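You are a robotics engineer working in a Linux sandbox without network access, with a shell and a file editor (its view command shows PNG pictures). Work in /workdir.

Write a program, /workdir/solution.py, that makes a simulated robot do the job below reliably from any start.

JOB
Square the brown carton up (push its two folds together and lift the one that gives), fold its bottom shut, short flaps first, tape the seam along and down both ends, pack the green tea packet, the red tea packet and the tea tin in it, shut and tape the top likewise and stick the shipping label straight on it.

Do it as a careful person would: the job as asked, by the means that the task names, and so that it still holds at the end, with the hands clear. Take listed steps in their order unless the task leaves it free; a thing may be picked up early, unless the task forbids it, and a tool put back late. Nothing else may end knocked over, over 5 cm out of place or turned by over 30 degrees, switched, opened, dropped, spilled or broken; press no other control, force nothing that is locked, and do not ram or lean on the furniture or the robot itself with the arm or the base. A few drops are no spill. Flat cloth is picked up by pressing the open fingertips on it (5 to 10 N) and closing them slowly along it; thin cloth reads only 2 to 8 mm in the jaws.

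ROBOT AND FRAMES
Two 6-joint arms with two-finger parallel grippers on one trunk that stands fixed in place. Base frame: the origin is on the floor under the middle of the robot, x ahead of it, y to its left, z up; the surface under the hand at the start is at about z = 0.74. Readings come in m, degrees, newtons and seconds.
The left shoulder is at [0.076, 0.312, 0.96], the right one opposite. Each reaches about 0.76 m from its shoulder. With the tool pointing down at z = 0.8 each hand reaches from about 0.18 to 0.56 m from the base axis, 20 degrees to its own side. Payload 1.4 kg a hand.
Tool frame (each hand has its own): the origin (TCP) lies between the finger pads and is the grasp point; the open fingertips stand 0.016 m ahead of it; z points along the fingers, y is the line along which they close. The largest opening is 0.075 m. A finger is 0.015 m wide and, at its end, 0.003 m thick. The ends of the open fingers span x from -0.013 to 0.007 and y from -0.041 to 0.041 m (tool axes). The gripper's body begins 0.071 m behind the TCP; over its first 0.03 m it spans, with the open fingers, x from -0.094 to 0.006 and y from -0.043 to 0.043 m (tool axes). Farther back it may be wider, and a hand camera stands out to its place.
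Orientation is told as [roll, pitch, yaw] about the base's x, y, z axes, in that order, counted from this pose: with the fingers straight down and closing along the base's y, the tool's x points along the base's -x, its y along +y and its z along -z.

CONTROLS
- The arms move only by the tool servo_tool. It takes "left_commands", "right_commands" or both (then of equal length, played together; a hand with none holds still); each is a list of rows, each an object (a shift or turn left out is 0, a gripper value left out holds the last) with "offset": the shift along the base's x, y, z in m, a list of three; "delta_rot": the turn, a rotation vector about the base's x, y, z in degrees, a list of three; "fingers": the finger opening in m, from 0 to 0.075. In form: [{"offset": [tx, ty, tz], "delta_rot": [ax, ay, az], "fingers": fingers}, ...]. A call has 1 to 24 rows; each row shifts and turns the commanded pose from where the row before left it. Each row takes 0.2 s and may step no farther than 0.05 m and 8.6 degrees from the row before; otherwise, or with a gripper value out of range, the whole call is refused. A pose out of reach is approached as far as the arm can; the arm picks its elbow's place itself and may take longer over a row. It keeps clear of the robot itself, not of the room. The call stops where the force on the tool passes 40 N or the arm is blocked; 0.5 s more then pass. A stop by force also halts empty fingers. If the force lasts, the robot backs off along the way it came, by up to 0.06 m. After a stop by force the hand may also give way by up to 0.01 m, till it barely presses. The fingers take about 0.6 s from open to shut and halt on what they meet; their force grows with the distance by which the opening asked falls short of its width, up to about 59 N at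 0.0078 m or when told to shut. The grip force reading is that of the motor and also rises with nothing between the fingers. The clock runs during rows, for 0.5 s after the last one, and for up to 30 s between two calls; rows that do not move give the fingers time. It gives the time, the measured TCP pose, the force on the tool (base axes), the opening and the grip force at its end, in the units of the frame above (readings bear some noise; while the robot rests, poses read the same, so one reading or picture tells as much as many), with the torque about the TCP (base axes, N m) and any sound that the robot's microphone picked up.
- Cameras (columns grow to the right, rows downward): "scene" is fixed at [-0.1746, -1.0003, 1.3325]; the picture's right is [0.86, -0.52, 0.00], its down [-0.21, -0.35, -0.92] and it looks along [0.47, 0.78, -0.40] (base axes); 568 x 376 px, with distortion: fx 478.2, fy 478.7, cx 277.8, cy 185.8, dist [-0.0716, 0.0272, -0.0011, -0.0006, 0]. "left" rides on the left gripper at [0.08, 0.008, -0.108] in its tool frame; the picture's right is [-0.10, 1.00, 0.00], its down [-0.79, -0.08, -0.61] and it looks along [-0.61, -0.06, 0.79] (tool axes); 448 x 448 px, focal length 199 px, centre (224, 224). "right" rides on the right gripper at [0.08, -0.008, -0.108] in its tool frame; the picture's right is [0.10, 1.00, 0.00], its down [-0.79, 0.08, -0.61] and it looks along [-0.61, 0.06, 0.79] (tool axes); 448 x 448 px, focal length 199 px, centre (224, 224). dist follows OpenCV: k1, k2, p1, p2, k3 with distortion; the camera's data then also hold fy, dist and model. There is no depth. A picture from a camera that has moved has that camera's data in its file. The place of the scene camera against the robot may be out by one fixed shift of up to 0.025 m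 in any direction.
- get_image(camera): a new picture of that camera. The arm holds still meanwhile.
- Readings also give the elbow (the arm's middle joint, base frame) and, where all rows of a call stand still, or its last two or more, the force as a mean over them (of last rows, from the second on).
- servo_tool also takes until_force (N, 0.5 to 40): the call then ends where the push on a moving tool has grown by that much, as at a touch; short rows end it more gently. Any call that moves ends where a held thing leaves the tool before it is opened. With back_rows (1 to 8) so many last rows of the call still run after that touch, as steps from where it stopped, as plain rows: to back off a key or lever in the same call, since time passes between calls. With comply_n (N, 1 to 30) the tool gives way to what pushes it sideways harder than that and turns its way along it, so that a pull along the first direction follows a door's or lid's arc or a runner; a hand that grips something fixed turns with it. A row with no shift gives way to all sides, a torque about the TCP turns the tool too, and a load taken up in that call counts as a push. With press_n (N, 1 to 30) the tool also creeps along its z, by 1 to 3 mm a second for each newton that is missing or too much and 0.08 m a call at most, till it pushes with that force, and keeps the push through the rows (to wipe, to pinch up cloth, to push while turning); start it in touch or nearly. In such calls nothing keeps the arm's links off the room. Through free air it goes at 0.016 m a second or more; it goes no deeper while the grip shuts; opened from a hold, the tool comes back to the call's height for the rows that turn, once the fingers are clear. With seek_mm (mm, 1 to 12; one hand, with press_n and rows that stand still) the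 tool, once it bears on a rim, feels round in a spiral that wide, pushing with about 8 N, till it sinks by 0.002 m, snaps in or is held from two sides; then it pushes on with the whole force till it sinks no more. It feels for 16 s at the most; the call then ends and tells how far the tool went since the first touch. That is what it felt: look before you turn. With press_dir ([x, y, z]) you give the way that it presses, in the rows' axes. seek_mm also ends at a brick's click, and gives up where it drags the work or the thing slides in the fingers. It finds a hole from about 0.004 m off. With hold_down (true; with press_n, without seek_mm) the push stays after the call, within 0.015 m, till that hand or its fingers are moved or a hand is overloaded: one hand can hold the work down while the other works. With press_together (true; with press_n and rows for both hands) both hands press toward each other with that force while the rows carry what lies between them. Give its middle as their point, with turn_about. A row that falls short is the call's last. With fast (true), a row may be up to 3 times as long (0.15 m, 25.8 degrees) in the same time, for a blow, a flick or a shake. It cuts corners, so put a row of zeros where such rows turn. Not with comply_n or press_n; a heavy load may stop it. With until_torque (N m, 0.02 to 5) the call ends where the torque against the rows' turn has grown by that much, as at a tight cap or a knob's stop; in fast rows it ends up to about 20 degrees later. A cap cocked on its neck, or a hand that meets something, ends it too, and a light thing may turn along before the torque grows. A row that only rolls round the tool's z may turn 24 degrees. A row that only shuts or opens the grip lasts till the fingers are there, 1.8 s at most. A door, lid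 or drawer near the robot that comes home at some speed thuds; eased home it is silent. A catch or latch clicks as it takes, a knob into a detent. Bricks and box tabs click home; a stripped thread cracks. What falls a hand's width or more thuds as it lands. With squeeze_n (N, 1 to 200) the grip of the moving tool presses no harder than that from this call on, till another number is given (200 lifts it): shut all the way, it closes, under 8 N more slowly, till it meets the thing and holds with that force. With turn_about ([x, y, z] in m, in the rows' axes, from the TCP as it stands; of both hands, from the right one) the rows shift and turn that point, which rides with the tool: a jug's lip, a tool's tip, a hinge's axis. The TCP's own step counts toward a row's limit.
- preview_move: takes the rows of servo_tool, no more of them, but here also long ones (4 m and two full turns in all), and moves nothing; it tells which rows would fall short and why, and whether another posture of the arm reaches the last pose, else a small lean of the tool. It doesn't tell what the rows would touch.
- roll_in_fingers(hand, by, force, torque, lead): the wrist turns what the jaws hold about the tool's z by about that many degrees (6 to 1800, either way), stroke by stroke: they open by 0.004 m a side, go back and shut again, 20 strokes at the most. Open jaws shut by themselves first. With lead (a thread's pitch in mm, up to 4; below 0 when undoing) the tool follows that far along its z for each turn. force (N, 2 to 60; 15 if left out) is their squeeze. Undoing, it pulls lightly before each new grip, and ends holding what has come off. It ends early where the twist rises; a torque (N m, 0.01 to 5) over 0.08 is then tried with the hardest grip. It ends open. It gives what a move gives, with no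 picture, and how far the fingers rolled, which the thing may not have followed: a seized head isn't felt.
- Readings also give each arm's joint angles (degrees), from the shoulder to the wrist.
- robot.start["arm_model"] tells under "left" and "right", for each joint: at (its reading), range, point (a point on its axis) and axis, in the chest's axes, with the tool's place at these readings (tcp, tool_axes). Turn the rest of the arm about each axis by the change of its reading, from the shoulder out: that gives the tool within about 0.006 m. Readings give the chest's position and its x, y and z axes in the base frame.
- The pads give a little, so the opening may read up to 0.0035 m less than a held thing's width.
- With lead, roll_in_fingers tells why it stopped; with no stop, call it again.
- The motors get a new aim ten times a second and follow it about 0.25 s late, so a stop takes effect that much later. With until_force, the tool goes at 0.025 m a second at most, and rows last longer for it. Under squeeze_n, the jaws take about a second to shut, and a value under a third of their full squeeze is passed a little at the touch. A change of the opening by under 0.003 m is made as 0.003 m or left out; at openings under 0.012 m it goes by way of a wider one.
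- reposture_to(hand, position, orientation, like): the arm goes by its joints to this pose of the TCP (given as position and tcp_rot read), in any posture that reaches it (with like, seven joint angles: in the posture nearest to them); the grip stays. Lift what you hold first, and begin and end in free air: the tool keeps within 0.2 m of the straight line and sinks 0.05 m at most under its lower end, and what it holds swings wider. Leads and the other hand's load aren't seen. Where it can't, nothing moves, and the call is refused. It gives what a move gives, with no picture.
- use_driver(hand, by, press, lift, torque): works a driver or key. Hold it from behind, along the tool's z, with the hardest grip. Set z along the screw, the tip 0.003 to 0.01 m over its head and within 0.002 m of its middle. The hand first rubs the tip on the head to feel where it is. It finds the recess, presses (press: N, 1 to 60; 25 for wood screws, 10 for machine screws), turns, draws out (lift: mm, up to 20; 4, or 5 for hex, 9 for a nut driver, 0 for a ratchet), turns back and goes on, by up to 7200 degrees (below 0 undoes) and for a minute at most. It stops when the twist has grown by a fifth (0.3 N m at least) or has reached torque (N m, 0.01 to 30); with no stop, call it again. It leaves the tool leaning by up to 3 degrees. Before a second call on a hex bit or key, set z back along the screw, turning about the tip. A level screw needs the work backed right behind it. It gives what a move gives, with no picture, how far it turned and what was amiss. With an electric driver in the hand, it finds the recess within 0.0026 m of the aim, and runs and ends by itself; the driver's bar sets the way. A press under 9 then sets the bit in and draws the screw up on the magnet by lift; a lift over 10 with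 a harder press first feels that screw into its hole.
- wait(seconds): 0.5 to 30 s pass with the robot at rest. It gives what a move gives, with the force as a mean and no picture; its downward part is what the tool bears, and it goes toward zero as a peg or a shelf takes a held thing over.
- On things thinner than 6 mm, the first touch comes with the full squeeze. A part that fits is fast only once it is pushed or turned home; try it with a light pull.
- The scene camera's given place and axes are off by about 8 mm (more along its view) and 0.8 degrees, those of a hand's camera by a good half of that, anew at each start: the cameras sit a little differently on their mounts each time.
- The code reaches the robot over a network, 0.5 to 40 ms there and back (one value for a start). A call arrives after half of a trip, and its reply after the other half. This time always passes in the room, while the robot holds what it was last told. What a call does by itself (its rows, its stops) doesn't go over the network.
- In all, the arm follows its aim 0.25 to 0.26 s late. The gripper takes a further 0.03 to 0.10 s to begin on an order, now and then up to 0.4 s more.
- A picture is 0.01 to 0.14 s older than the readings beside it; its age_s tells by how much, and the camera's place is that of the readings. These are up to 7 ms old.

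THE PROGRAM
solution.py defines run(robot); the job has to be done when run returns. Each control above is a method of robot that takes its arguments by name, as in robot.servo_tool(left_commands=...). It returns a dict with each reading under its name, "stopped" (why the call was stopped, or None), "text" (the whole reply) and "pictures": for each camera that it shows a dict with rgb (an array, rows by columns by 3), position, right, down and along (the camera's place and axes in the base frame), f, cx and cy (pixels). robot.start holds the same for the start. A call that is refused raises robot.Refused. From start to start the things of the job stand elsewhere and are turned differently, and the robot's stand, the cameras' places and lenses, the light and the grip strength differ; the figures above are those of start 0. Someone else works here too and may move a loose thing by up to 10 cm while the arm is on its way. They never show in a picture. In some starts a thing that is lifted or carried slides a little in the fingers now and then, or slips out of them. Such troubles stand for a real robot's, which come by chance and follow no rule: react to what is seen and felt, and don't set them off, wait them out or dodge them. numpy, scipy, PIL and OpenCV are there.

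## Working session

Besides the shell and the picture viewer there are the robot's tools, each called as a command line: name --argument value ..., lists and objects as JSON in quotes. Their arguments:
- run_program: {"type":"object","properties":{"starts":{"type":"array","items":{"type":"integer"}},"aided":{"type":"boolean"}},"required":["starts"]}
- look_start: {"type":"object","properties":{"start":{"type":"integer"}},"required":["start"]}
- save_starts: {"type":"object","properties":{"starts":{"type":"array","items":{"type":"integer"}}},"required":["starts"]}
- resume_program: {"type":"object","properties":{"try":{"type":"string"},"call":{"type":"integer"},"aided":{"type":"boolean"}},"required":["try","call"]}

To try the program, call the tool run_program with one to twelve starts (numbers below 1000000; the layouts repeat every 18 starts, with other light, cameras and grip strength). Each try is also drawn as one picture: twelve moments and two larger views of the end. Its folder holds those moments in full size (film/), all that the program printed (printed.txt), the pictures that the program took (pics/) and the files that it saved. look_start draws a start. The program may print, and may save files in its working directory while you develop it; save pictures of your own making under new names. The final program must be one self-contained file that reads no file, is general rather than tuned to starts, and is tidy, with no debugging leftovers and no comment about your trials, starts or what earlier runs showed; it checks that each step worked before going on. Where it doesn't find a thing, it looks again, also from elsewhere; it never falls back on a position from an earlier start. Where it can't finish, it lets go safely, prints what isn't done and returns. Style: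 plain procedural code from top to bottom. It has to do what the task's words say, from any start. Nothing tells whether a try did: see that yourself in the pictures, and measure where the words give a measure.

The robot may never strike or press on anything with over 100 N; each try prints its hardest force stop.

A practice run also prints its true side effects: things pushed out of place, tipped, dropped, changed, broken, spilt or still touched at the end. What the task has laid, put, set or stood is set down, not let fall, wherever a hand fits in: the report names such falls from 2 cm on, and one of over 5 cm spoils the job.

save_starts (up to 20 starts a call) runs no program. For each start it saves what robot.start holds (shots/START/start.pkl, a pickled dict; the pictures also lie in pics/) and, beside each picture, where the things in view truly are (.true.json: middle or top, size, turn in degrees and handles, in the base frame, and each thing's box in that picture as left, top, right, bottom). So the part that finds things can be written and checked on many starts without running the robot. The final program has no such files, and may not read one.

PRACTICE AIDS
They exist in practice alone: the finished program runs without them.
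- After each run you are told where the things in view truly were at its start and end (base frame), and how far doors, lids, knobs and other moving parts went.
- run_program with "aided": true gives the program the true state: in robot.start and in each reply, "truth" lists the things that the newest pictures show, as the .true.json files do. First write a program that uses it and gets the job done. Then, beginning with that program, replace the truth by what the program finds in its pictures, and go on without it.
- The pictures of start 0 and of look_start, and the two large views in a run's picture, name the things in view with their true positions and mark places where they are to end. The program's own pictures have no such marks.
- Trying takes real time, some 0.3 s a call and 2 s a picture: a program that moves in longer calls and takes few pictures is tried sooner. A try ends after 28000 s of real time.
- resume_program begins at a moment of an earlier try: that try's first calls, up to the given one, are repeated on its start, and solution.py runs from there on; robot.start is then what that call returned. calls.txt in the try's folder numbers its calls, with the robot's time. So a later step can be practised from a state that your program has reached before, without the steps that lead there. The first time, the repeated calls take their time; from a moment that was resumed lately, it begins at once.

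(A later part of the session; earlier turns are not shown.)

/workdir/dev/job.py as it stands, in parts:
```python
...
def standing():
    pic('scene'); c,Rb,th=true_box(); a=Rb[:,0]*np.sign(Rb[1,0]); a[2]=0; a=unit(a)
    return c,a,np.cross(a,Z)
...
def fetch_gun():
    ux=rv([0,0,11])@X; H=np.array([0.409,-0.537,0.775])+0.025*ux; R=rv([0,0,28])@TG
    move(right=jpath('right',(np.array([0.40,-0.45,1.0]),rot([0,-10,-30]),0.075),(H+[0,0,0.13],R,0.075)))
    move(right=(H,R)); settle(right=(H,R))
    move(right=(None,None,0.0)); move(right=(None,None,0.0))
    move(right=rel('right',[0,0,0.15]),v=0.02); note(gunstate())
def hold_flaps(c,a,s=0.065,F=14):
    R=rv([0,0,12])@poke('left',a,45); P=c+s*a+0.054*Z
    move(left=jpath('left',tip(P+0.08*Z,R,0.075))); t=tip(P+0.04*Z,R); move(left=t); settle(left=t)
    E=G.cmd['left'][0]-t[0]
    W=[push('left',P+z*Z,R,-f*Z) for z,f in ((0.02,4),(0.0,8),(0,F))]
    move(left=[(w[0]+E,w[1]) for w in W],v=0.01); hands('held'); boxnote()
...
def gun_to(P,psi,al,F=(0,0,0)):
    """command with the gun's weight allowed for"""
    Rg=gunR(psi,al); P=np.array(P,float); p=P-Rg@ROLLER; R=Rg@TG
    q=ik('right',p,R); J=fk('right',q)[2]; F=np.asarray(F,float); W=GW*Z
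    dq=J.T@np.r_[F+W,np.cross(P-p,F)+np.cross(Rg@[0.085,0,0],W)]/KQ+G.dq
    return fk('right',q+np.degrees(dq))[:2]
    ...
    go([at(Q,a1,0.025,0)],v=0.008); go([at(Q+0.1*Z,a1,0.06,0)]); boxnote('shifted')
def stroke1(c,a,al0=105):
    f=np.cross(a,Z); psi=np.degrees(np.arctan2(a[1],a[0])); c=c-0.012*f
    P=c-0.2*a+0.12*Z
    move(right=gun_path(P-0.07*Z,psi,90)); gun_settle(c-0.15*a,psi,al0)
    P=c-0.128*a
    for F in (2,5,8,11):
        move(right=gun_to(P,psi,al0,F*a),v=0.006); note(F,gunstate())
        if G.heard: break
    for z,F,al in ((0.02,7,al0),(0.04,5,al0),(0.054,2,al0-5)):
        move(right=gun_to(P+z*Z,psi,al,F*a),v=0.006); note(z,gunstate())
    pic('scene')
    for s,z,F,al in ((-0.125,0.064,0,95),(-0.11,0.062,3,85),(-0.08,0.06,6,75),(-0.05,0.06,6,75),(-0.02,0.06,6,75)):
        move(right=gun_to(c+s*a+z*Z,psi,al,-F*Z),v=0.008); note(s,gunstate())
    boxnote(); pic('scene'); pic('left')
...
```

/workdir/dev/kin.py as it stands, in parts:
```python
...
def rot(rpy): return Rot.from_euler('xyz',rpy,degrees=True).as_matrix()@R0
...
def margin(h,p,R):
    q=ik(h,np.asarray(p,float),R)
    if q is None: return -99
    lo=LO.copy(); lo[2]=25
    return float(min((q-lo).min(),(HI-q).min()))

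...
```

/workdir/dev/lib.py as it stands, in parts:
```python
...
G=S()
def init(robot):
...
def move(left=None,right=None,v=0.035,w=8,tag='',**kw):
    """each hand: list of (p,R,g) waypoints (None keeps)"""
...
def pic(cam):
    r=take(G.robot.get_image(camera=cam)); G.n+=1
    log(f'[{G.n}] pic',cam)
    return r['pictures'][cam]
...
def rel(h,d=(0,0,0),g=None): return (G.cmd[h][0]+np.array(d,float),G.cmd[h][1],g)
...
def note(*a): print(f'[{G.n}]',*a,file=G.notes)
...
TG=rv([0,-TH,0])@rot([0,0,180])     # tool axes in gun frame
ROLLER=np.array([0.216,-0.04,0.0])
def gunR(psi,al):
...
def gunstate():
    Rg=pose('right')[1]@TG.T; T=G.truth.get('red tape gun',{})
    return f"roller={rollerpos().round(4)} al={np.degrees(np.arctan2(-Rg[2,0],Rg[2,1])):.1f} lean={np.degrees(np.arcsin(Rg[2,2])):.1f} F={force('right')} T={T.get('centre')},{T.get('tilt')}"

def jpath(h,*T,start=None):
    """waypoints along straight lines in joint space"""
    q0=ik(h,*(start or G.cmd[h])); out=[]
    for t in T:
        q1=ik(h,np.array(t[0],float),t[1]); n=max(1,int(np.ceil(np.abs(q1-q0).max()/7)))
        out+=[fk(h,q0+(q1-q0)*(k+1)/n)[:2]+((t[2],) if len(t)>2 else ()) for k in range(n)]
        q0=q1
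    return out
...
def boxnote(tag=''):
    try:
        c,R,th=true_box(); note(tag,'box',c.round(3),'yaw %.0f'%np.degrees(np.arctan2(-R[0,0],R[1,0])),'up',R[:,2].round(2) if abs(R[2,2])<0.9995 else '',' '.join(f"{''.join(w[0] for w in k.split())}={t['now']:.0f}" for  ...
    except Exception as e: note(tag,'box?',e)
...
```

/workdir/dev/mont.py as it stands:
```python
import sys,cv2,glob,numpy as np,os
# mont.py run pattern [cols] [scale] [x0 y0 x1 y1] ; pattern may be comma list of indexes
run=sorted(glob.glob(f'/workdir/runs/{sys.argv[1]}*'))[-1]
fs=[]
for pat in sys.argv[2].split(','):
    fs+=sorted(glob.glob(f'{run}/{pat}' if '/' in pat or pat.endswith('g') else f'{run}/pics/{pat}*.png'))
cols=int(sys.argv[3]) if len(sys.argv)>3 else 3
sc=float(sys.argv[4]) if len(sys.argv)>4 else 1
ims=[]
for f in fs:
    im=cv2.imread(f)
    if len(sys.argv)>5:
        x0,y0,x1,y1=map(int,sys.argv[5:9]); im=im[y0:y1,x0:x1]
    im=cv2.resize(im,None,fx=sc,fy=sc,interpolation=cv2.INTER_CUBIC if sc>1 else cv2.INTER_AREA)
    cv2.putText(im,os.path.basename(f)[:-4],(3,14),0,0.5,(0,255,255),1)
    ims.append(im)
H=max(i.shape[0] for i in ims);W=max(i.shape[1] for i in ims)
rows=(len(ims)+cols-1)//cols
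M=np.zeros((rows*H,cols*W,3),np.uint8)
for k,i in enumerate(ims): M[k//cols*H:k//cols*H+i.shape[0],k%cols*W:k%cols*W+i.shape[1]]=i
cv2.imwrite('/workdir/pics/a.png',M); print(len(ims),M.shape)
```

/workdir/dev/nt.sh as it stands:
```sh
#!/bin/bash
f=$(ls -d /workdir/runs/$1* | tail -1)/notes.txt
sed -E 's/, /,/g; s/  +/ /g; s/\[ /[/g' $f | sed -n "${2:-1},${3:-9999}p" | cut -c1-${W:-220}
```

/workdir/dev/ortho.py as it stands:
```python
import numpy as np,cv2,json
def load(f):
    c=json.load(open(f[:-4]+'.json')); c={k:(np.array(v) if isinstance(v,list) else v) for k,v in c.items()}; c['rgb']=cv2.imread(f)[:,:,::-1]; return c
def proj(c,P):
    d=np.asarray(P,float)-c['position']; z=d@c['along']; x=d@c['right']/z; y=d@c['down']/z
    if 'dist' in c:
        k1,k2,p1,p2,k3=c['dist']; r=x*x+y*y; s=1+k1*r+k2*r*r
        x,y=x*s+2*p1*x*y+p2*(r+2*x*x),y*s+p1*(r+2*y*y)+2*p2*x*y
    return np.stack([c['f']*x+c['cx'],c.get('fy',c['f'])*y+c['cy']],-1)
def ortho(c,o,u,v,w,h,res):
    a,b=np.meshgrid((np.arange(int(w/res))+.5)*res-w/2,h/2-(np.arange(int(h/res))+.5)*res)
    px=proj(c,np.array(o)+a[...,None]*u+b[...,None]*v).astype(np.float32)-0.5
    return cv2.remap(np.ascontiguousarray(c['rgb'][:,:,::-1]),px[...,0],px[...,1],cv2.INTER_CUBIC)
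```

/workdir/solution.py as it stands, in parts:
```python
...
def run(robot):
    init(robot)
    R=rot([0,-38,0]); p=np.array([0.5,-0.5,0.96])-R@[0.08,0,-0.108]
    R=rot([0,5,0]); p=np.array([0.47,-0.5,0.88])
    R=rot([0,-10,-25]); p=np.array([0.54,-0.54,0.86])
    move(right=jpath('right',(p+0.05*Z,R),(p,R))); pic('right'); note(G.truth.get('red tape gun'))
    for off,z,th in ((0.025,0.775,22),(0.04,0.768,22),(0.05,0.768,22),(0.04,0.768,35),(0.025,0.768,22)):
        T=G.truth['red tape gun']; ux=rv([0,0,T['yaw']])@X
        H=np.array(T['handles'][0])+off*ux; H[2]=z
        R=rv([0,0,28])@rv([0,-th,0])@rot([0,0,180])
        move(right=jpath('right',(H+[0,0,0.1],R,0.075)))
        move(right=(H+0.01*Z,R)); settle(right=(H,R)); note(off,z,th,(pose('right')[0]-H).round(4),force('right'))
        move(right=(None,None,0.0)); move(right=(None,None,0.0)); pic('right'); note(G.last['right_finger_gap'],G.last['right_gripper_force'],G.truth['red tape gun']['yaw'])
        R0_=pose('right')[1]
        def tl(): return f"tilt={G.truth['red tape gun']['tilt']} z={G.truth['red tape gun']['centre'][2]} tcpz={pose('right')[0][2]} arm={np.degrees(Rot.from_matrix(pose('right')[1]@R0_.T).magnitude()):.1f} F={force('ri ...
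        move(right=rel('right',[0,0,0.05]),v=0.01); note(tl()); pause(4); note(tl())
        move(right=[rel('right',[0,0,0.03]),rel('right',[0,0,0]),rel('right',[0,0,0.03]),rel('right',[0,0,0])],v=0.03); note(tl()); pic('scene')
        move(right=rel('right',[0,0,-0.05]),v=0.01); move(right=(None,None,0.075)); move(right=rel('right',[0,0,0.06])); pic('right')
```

View /workdir/pics/a.png

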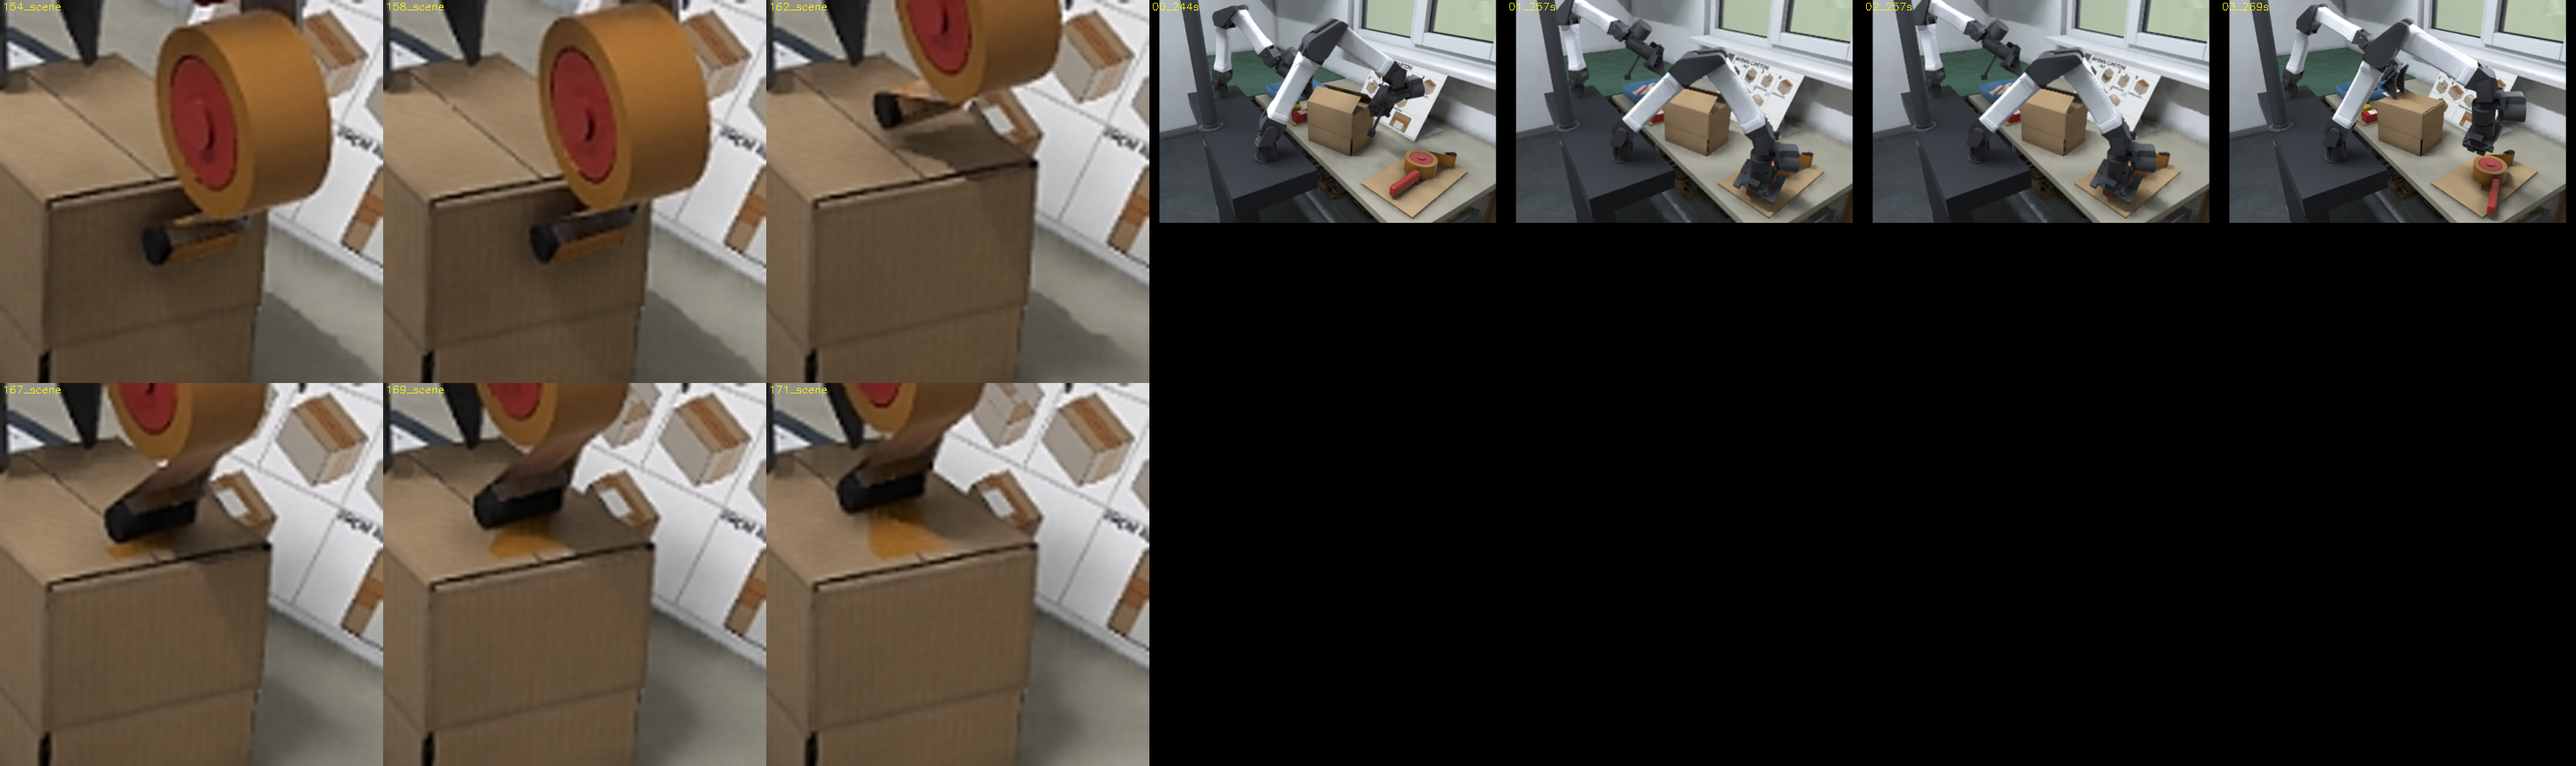

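```bash
cd /workdir; sed -i 's/R=rot(\[0,-10,-25\]); p=np.array(\[0.54,-0.54,0.86\])/R=rot([0,-8,-10]); p=np.array([0.47,-0.5,0.86])/; s/(p+0.05\*Z,R),(p,R)/(p,R)/' solution.py; python3 - <<'E'
import sys; sys.path.insert(0,'/workdir/dev')
from job import *
print(margin('right',[0.47,-0.5,0.86],rot([0,-8,-10])))
for th in (22,35):
  R=rv([0,0,28])@rv([0,-th,0])@rot([0,0,180])
  for H in ([0.434,-0.533,0.775],[0.46,-0.53,0.768],[0.46,-0.53,0.87],[0.45,-0.53,0.85]): print(th,H,ik('right',np.array(H),R))
E
```

```text
26.999411684934557
22 [0.434, -0.533, 0.775] [-44.8401  43.1712 101.8481  28.1829 110.9732 108.4196]
22 [0.46, -0.53, 0.768] [-42.0202  46.744   96.9432  28.4528 110.6134 111.4113]
22 [0.46, -0.53, 0.87] [-42.0202  35.1489  90.7034  46.2877 110.6134 111.4113]
22 [0.45, -0.53, 0.85] [-42.9591  35.5779  94.9637  41.9496 110.7389 110.4168]
35 [0.434, -0.533, 0.775] [-48.804   45.6739 105.3924  19.8521 123.9474 105.9732]
35 [0.46, -0.53, 0.768] [-45.771   48.7704 101.2936  18.8636 123.4165 109.5621]
35 [0.46, -0.53, 0.87] [-45.771   35.1848  97.5434  36.1993 123.4165 109.5621]
35 [0.45, -0.53, 0.85] [-46.7969  36.2928 100.912   32.3903 123.6076 108.3531]
```

run_program --starts '[0]' --aided true

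```text
start 0: the program ran to its end; ended at 87 s after 72 calls; force stops 0; side effects: none; picture: runs/031_start0/film.png
truly, at the start (base frame, m): brown carton middle [0.43, -0.141, 0.742], turned -91.0 degrees; tea packet middle [0.379, 0.246, 0.768], turned -91.0 degrees; brown carton inside top [0.385, -0.141, 0.818], turned -91.0 degrees; tea packet middle [0.376, 0.084, 0.768], turned -91.0 degrees; tea tin middle [0.378, 0.165, 0.768], turned -91.0 degrees; shipping label middle [0.548, 0.162, 0.823], turned -91.0 degrees; brown carton left bottom flap middle [0.345, -0.11, 0.748], turned to 0.0 degrees (shut 90.0, open 0.0); brown carton front bottom flap middle [0.341, -0.14, 0.742], turned to 0.0 degrees (shut 90.0, open 0.0); brown carton left wall middle [0.43, -0.111, 0.748], turned to 2.0 degrees (shut 90.0, open 0.0); brown carton back bottom flap middle [0.339, -0.29, 0.751], turned to 0.0 degrees (shut 90.0, open 0.0); brown carton left top flap middle [0.515, -0.112, 0.748], turned to 0.0 degrees (shut 90.0, open 0.0); brown carton back wall middle [0.427, -0.291, 0.751], turned to 178.0 degrees (shut 90.0, open 0.0); brown carton right bottom flap middle [0.342, -0.32, 0.744], turned to -0.0 degrees (shut 90.0, open 0.0); brown carton front top flap middle [0.519, -0.143, 0.742], turned to 0.0 degrees (shut 90.0, open 0.0); brown carton right wall middle [0.427, -0.321, 0.744], turned to 2.0 degrees (shut 90.0, open 0.0); brown carton back top flap middle [0.516, -0.292, 0.751], turned to 0.0 degrees (shut 90.0, open 0.0)
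truly, at the end (base frame, m): brown carton middle [0.43, -0.141, 0.742], turned -91.0 degrees; tea packet middle [0.379, 0.246, 0.768], turned -91.0 degrees; brown carton inside top [0.385, -0.141, 0.818], turned -91.0 degrees; tea packet middle [0.376, 0.084, 0.768], turned -91.0 degrees; tea tin middle [0.378, 0.165, 0.768], turned -91.0 degrees; shipping label middle [0.548, 0.162, 0.823], turned -91.0 degrees; red tape gun middle [0.536, -0.539, 0.777], turned 23.0 degrees; parts board middle [0.501, -0.509, 0.744], turned -81.0 degrees; brown carton right top flap middle [0.512, -0.323, 0.744], turned to -0.0 degrees (shut 90.0, open 0.0); brown carton right wall middle [0.427, -0.321, 0.744], turned to 2.0 degrees (shut 90.0, open 0.0); brown carton back top flap middle [0.516, -0.292, 0.751], turned to 0.0 degrees (shut 90.0, open 0.0); brown carton back wall middle [0.427, -0.291, 0.751], turned to 178.0 degrees (shut 90.0, open 0.0); brown carton right bottom flap middle [0.342, -0.32, 0.744], turned to -0.0 degrees (shut 90.0, open 0.0); brown carton back bottom flap middle [0.339, -0.29, 0.751], turned to 0.0 degrees (shut 90.0, open 0.0); tea towel middle [0.479, 0.396, 0.768], its own corners [[0.487, 0.495, 0.749], [0.587, 0.453, 0.745], [0.543, 0.396, 0.775], [0.363, 0.404, 0.745]], 17% lying open; washing tub middle [0.496, 0.415, 0.77], turned -90.0 degrees
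truly, parts that move: brown carton left bottom flap turns from 90 (shut) to 0 (open) degrees: 0 at the start, 0 to 0 on the way, 0 at the end; brown carton front bottom flap turns from 90 (shut) to 0 (open) degrees: 0 at the start, 0 to 0 on the way, 0 at the end; brown carton left wall turns from 90 (shut) to 0 (open) degrees: 2 at the start, 2 to 2 on the way, 2 at the end; brown carton back bottom flap turns from 90 (shut) to 0 (open) degrees: 0 at the start, 0 to 0 on the way, 0 at the end; brown carton left top flap turns from 90 (shut) to 0 (open) degrees: 0 at the start, 0 to 0 on the way, 0 at the end; brown carton back wall turns from 90 (shut) to 0 (open) degrees: 178 at the start, 178 to 178 on the way, 178 at the end; brown carton right bottom flap turns from 90 (shut) to 0 (open) degrees: -0 at the start, -0 to -0 on the way, -0 at the end; brown carton front top flap turns from 90 (shut) to 0 (open) degrees: 0 at the start, 0 to 0 on the way, 0 at the end
```

```bash
cd /workdir; W=330 dev/nt.sh 031; python3 - <<'E'
import sys,glob; sys.path.insert(0,'dev')
from ortho import *
f=sorted(glob.glob('runs/031_start0/pics/*_right.png'))[1]
c=load(f); t=np.radians(9); u=np.array([np.cos(t),np.sin(t),0]); v=np.array([-u[1],u[0],0])
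ims=[]
for z in (0.79,0.803):
    im=ortho(c,[0.499,-0.506,z],u,v,0.36,0.16,0.0004)
    for k in range(-17,18): cv2.line(im,(450+k*25,0),(450+k*25,12 if k%5 else 25),(255,255,255),1)
    for k in range(-7,8): cv2.line(im,(0,200+k*25),(12 if k%5 else 25,200+k*25),(255,255,255),1)
    ims.append(im)
cv2.imwrite('pics/b.png',np.vstack(ims))
E
python3 dev/mont.py 031 '0[0-9][1-9]_scene,0[1-9]0_scene' 3 1.5 330 160 568 376 && python3 - <<'E'
import cv2,numpy as np
a=cv2.imread('/workdir/pics/a.png');b=cv2.imread('/workdir/pics/b.png')
H=max(a.shape[0],b.shape[0])
p=lambda i:np.pad(i,((0,H-i.shape[0]),(0,0),(0,0)))
cv2.imwrite('/workdir/pics/a.png',np.hstack([p(b),p(a)]))
E
```

```text
[2] {'name': 'red tape gun','centre': [0.499,-0.506,0.777],'size': [0.307,0.125,0.058],'yaw': 9.0,'tilt': 0,'foot_top_z': [0.748,0.806],'handles': [[0.409,-0.537,0.777]]}
[5] 0.025 0.775 22 [0.0009 -0.0015 -0.0001] [-2.2 1.4 1.9]
[8] 0.0218 57.1 23.0
[9] tilt=4 z=0.811 tcpz=0.8141 arm=2.9 F=[0.6 0. -6.2] M=[-0.2,0.24,0.02]
[10] tilt=4 z=0.812 tcpz=0.815 arm=3.0 F=[0.7 -0.3 -6.2] M=[-0.22,0.22,0.0]
[11] tilt=5 z=0.817 tcpz=0.819 arm=3.8 F=[-0.5 0. -2.7] M=[-0.18,0.27,0.0]
[19] 0.04 0.768 22 [0.0011 -0.0006 0.0023] [-0.1 -0.1 1.5]
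[22] 0.0218 58.6 24.0
[23] tilt=4 z=0.813 tcpz=0.8101 arm=2.7 F=[0.3 -0.5 -6.6] M=[-0.19,0.19,0.01]
[24] tilt=4 z=0.813 tcpz=0.8107 arm=3.0 F=[0.9 -0.3 -6.4] M=[-0.21,0.23,0.02]
[25] tilt=5 z=0.818 tcpz=0.8141 arm=3.6 F=[-0.2 0.1 -2.6] M=[-0.14,0.22,-0.02]
[33] 0.05 0.768 22 [-0.0004 0.0004 0.0013] [-3.9 3.5 4.3]
[36] 0.0218 59.5 23.0
[37] tilt=3 z=0.812 tcpz=0.8076 arm=2.1 F=[0.3 -0.8 -6.8] M=[-0.19,0.13,-0.01]
[38] tilt=3 z=0.813 tcpz=0.808 arm=2.2 F=[0.3 -0.3 -6.1] M=[-0.12,0.15,-0.01]
[39] tilt=4 z=0.819 tcpz=0.8136 arm=3.0 F=[-0.4 0.1 -2. ] M=[-0.12,0.2,-0.01]
[47] 0.04 0.768 35 [0.0022 -0.0017 0.0071] [-4.1 -1. 15.1]
[50] 0.0218 58.5 23.0
[51] tilt=3 z=0.806 tcpz=0.8054 arm=4.2 F=[1.2 -0.1 -7.6] M=[-0.21,0.26,0.01]
[52] tilt=3 z=0.806 tcpz=0.8059 arm=4.3 F=[-0.4 -0.8 -7.3] M=[-0.18,0.22,0.0]
[53] tilt=4 z=0.812 tcpz=0.8109 arm=4.7 F=[0. 0.1 -1.9] M=[-0.18,0.26,0.04]
[61] 0.025 0.768 22 [0.0029 -0.0007 0.0009] [-2.2 2.3 1.9]
[64] 0.0218 58.7 23.0
[65] tilt=5 z=0.806 tcpz=0.805 arm=3.4 F=[1. -0.2 -7.7] M=[-0.21,0.26,0.03]
[66] tilt=5 z=0.807 tcpz=0.8056 arm=3.5 F=[1.5 -0.9 -7.1] M=[-0.24,0.25,0.05]
[67] tilt=6 z=0.814 tcpz=0.8118 arm=3.9 F=[-0.6 0.3 -3.3] M=[-0.13,0.26,0.04]
5 (648, 1071, 3)
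```

View /workdir/pics/a.png

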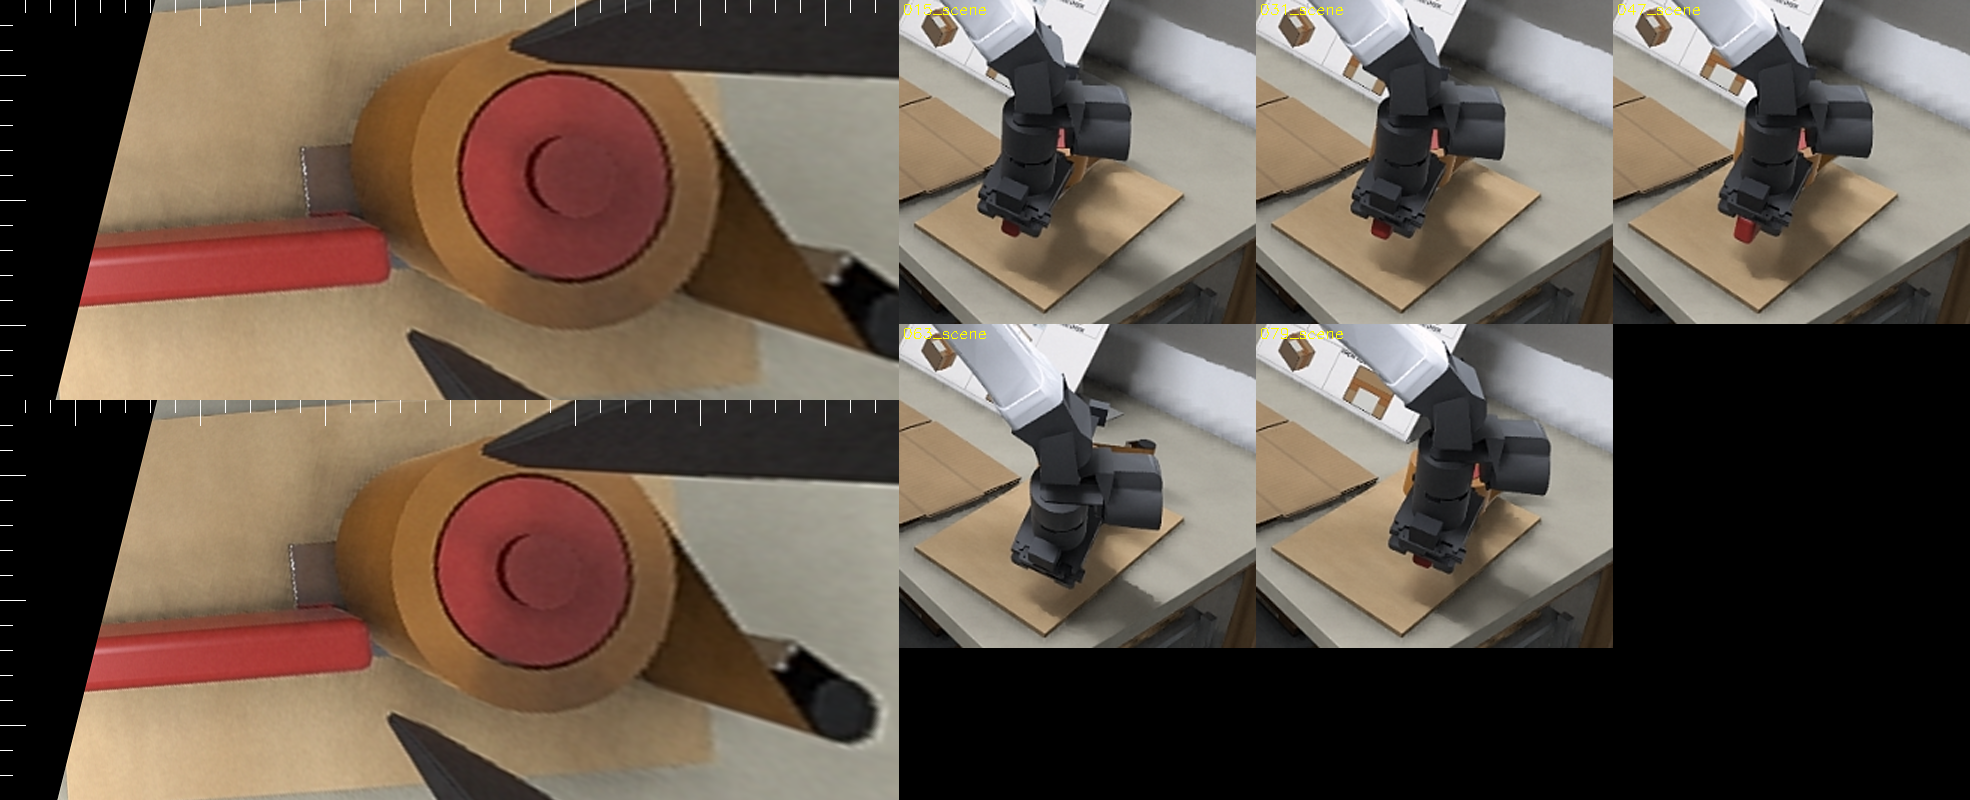

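```bash
cd /workdir; python3 - <<'E'
s=open('dev/lib.py').read()
s=s.replace("ROLLER=np.array([0.216,-0.04,0.0])","ROLLER=np.array([0.189,-0.049,0.004])")
open('dev/lib.py','w').write(s)
s=open('dev/job.py').read()
s=s.replace("H=np.array([0.409,-0.537,0.775])+0.025*ux","H=np.array([0.409,-0.537,0.772])+0.045*ux")
s=s.replace("np.cross(Rg@[0.085,0,0],W)","np.cross(Rg@[0.048,0.015,0],W)")
s=s.replace("psi=np.degrees(np.arctan2(a[1],a[0])); c=c-0.012*f\n","psi=np.degrees(np.arctan2(a[1],a[0]))\n")
s=s.replace("    P=c-0.128*a\n","    P=c-0.12*a\n").replace("((-0.125,0.064,0,95),(-0.11,0.062,3,85),(-0.08,0.06,6,75),(-0.05,0.06,6,75),(-0.02,0.06,6,75))","((-0.118,0.064,0,95),(-0.105,0.064,3,85),(-0.08,0.064,7,75),(-0.05,0.064,7,75),(-0.02,0.064,7,75))")
s=s.replace("def stroke1(c,a,al0=105)","def stroke1(c,a,al0=100)")
s=s.replace("""    move(right=rel('right',[0,0,0.15]),v=0.02); note(gunstate())""","""    move(right=rel('right',[0,0,0.15]),v=0.02); note(gunstate(),G.last['right_finger_gap'])""")
open('dev/job.py','w').write(s)
E
cat > solution.py <<'E'
import sys; sys.path.insert(0,'/workdir/dev')
from job import *
def run(robot):
    init(robot)
    c,a,f=standing(); psi=np.degrees(np.arctan2(a[1],a[0]))
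    fetch_gun()
    hold_flaps(c,a,F=11)
    G.dq=np.radians([0.1,0.3,0.5,-1.3,-1.0,0.0])
    stroke1(c,a)
    move(left=[rel('left',[0,0,0.02]),rel('left',0.01*a+0.07*Z)],v=0.01); boxnote('left off')
    move(left=jpath('left',(np.array([0.3,0.45,1.05]),rot([0,-40,20])))); boxnote('left away'); pic('scene')
    for s,al in ((0.01,65),(0.04,55),(0.07,45),(0.095,35)):
        move(right=gun_to(c+s*a+0.064*Z,psi,al,-8*Z),v=0.008); note(s,gunstate()); boxnote()
    pic('scene')
E
python3 dev/dry.py 027 111 0.423 -0.161 0.866 112
```

```text
call 3 right margin 7 [ 0.453 -0.528  0.902] [-42.4935  31.5446  88.7971  51.9749 110.6774 110.9102]
call 4 right margin 7 [ 0.453 -0.528  0.772] [-42.4935  45.2042  98.8048  28.3076 110.6774 110.9102]
call 5 right margin 7 [ 0.453 -0.528  0.772] [-42.497   45.2028  98.8074  28.3077 110.6779 110.9064]
call 6 right margin 7 [ 0.453 -0.528  0.772] [-42.497   45.2028  98.8074  28.3077 110.6779 110.9064]
call 7 right margin 7 [ 0.453 -0.528  0.772] [-42.497   45.2028  98.8074  28.3077 110.6779 110.9064]
call 8 right margin 7 [ 0.453 -0.528  0.922] [-42.497   30.4066  85.8752  56.0362 110.6779 110.9064]
ok 39 calls 60 s/workdir/dev/lib.py:133: RuntimeWarning: invalid value encountered in arcsin
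  return f"roller={rollerpos().round(4)} al={np.degrees(np.arctan2(-Rg[2,0],Rg[2,1])):.1f} lean={np.degrees(np.arcsin(Rg[2,2])):.1f} F={force('right')} T={T.get('centre')},{T.get('tilt')}"
```

resume_program --try "027_start0" --call 111 --aided true

```text
start 0: the program ran to its end; ended at 307 s after 39 calls; force stops 0; side effects: order gun is still touched; picture: runs/032_start0/film.png
truly, at the start (base frame, m): brown carton middle [0.43, -0.141, 0.742], turned -91.0 degrees; tea packet middle [0.379, 0.246, 0.768], turned -91.0 degrees; brown carton inside top [0.385, -0.141, 0.818], turned -91.0 degrees; tea packet middle [0.376, 0.084, 0.768], turned -91.0 degrees; tea tin middle [0.378, 0.165, 0.768], turned -91.0 degrees; shipping label middle [0.548, 0.162, 0.823], turned -91.0 degrees; brown carton left bottom flap middle [0.345, -0.11, 0.748], turned to 0.0 degrees (shut 90.0, open 0.0); brown carton front bottom flap middle [0.341, -0.14, 0.742], turned to 0.0 degrees (shut 90.0, open 0.0); brown carton left wall middle [0.43, -0.111, 0.748], turned to 2.0 degrees (shut 90.0, open 0.0); brown carton back bottom flap middle [0.339, -0.29, 0.751], turned to 0.0 degrees (shut 90.0, open 0.0); brown carton left top flap middle [0.515, -0.112, 0.748], turned to 0.0 degrees (shut 90.0, open 0.0); brown carton back wall middle [0.427, -0.291, 0.751], turned to 178.0 degrees (shut 90.0, open 0.0); brown carton right bottom flap middle [0.342, -0.32, 0.744], turned to -0.0 degrees (shut 90.0, open 0.0); brown carton front top flap middle [0.519, -0.143, 0.742], turned to 0.0 degrees (shut 90.0, open 0.0); brown carton right wall middle [0.427, -0.321, 0.744], turned to 2.0 degrees (shut 90.0, open 0.0); brown carton back top flap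 middle [0.516, -0.292, 0.751], turned to 0.0 degrees (shut 90.0, open 0.0)
truly, at the end (base frame, m): brown carton middle [0.351, -0.186, 0.866], turned -68.0 degrees; tea packet middle [0.379, 0.246, 0.768], turned -91.0 degrees; brown carton inside top [0.422, -0.157, 0.911], turned -68.0 degrees; tea packet middle [0.377, 0.084, 0.768], turned -91.0 degrees; tea tin middle [0.378, 0.165, 0.768], turned -91.0 degrees; shipping label middle [0.548, 0.162, 0.823], turned -91.0 degrees; red tape gun middle [0.371, -0.004, 1.056], turned -62.0 degrees; brown carton left bottom flap middle [0.397, -0.096, 0.913], turned to 90.0 degrees (shut 90.0, open 0.0); brown carton left wall middle [0.384, -0.06, 0.866], turned to 88.0 degrees (shut 90.0, open 0.0); brown carton front bottom flap middle [0.379, -0.174, 0.94], turned to 53.2 degrees (shut 90.0, open 0.0); brown carton back bottom flap middle [0.46, -0.148, 0.917], turned to 90.3 degrees (shut 90.0, open 0.0); brown carton back wall middle [0.495, -0.134, 0.866], turned to 92.0 degrees (shut 90.0, open 0.0); brown carton left top flap middle [0.384, -0.06, 0.781], turned to -0.0 degrees (shut 90.0, open 0.0); brown carton right bottom flap middle [0.449, -0.223, 0.913], turned to 90.0 degrees (shut 90.0, open 0.0); tea towel middle [0.479, 0.396, 0.768], its own corners [[0.487, 0.495, 0.749], [0.587, 0.453, 0.745], [0.543, 0.396, 0.775], [0.363, 0.404, 0.745]], 17% lying open; washing tub middle [0.496, 0.415, 0.77], turned -90.0 degrees
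truly, parts that move: brown carton left bottom flap turns from 90 (shut) to 0 (open) degrees: 0 at the start, 0 to 90 on the way, 90 at the end; brown carton front bottom flap turns from 90 (shut) to 0 (open) degrees: 0 at the start, 0 to 90.3 on the way, 53.2 at the end; brown carton left wall turns from 90 (shut) to 0 (open) degrees: 2 at the start, 2 to 88.3 on the way, 88 at the end; brown carton back bottom flap turns from 90 (shut) to 0 (open) degrees: 0 at the start, 0 to 90.3 on the way, 90.3 at the end; brown carton left top flap turns from 90 (shut) to 0 (open) degrees: 0 at the start, 0 to 0 on the way, -0 at the end; brown carton back wall turns from 90 (shut) to 0 (open) degrees: 178 at the start, 91.7 to 178 on the way, 92 at the end; brown carton right bottom flap turns from 90 (shut) to 0 (open) degrees: -0 at the start, -0 to 90 on the way, 90 at the end; brown carton front top flap turns from 90 (shut) to 0 (open) degrees: 0 at the start, 0 to 1.3 on the way, 0.8 at the end
```

```bash
cd /workdir; dev/nt.sh 032 | sed -E 's/r=\[[^]]*\] F/F/g; s/lbf.*rbf=[0-9]*//'; python3 dev/mont.py 032 '*_scene,*_left' 3 2 170 30 450 290
```

```text
[0] resumed /workdir/runs/027_start0/rec.jsonl
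[8] roller=[0.6434 -0.4901 0.9099] al=115.2 lean=87.8 F=[0.9 -0.6 -6.3] T=[0.491,-0.503,0.912],4 0.0218
[12] held l tip=[0.4019 -0.102 0.9237] F=[-4 8 21] r tip=[0.4558 -0.5296 0.8968] F=[1 0 -6]
[12] box [0.422 -0.161 0.866] yaw 22 up bbf=90 fbf=90 ftf=1  th 88.1
[15] settled [0.3 0.3 0.6 -2.9 0.1 1. ] roller=[0.4849 -0.3004 0.8664] al=99.5 lean=-0.7 F=[0.5 0.3 -1.7] T=[0.518,-0.376,0.992],94
[16] 2 roller=[0.4777 -0.2709 0.8664] al=99.5 lean=-1.6 F=[4.6 -4.8 -2.2] T=[0.51,-0.349,0.991],95
[17] 5 roller=[0.4779 -0.268 0.8665] al=99.6 lean=-1.8 F=[4. -7. -3.5] T=[0.51,-0.348,0.991],95
[18] 8 roller=[0.4775 -0.2649 0.8676] al=100.2 lean=-1.9 F=[0.4 -8.3 -5. ] T=[0.511,-0.348,0.991],95
[19] 11 roller=[0.4767 -0.2598 0.8697] al=101.3 lean=-2.0 F=[4.5 -9.1 -3.1] T=[0.511,-0.347,0.992],95
[20] 0.02 roller=[0.4795 -0.2626 0.8875] al=101.1 lean=-2.2 F=[3.6 -5.2 -8.2] T=[0.512,-0.348,1.009],95
[21] 0.04 roller=[0.4797 -0.2641 0.9115] al=101.1 lean=-2.1 F=[-1.2 -1.6 -7.1] T=[0.512,-0.348,1.034],95
[22] 0.054 roller=[0.4803 -0.2576 0.9293] al=96.5 lean=-2.8 F=[0.6 -1.5 -4.4] T=[0.508,-0.33,1.057],96
[24] -0.118 roller=[0.4789 -0.2629 0.9346] al=95.4 lean=-2.2 F=[-1.2 0.2 -7.2] T=[0.506,-0.332,1.064],96
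[25] -0.105 roller=[0.4707 -0.2485 0.9326] al=86.2 lean=-1.8 F=[3.1 -1.5 0.4] T=[0.49,-0.296,1.071],95
[26] -0.08 roller=[0.467 -0.2236 0.9342] al=75.6 lean=-2.7 F=[2.3 -0.3 5.2] T=[0.475,-0.248,1.079],96
[27] -0.05 roller=[0.4583 -0.1993 0.9347] al=74.7 lean=-2.8 F=[2.6 0.2 2.9] T=[0.465,-0.223,1.08],96
[28] -0.02 roller=[0.4465 -0.1708 0.9348] al=74.7 lean=-2.8 F=[3.3 -1.1 4.5] T=[0.454,-0.195,1.08],96
[28] box [0.423 -0.16 0.866] yaw 22 up bbf=90 fbf=90  th 88.3
[31] left off box [0.422 -0.16 0.866] yaw 22 up bbf=90 fbf=53 ftf=1  th 88.0
[33] left away box [0.423 -0.16 0.866] yaw 22 up bbf=90 fbf=53  th 88.0
[35] 0.01 roller=[0.4308 -0.1296 0.9346] al=67.4 lean=-3.5 F=[-1.3 -1.5 5.9] T=[0.431,-0.138,1.081],97
[35] box [0.423 -0.16 0.866] yaw 22 up bbf=90 fbf=53  th 88.0
[36] 0.04 roller=[0.4191 -0.1037 0.9339] al=57.8 lean=-3.7 F=[-0.9 -3. 3.4] T=[0.411,-0.09,1.079],97
[36] box [0.423 -0.16 0.866] yaw 22 up bbf=90 fbf=53  th 88.0
[37] 0.07 roller=[0.4047 -0.0866 0.9325] al=46.3 lean=-2.5 F=[0.1 -3.2 6. ] T=[0.39,-0.044,1.07],96
[37] box [0.423 -0.16 0.866] yaw 22 up bbf=90 fbf=53  th 88.0
[38] 0.095 roller=[0.3902 -0.0734 0.9321] al=35.1 lean=-1.1 F=[0.9 -5.2 4.7] T=[0.371,-0.004,1.056],94
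[38] box [0.423 -0.16 0.866] yaw 22 up bbf=90 fbf=53 ftf=1  th 88.0
6 (1040, 1680, 3)
```

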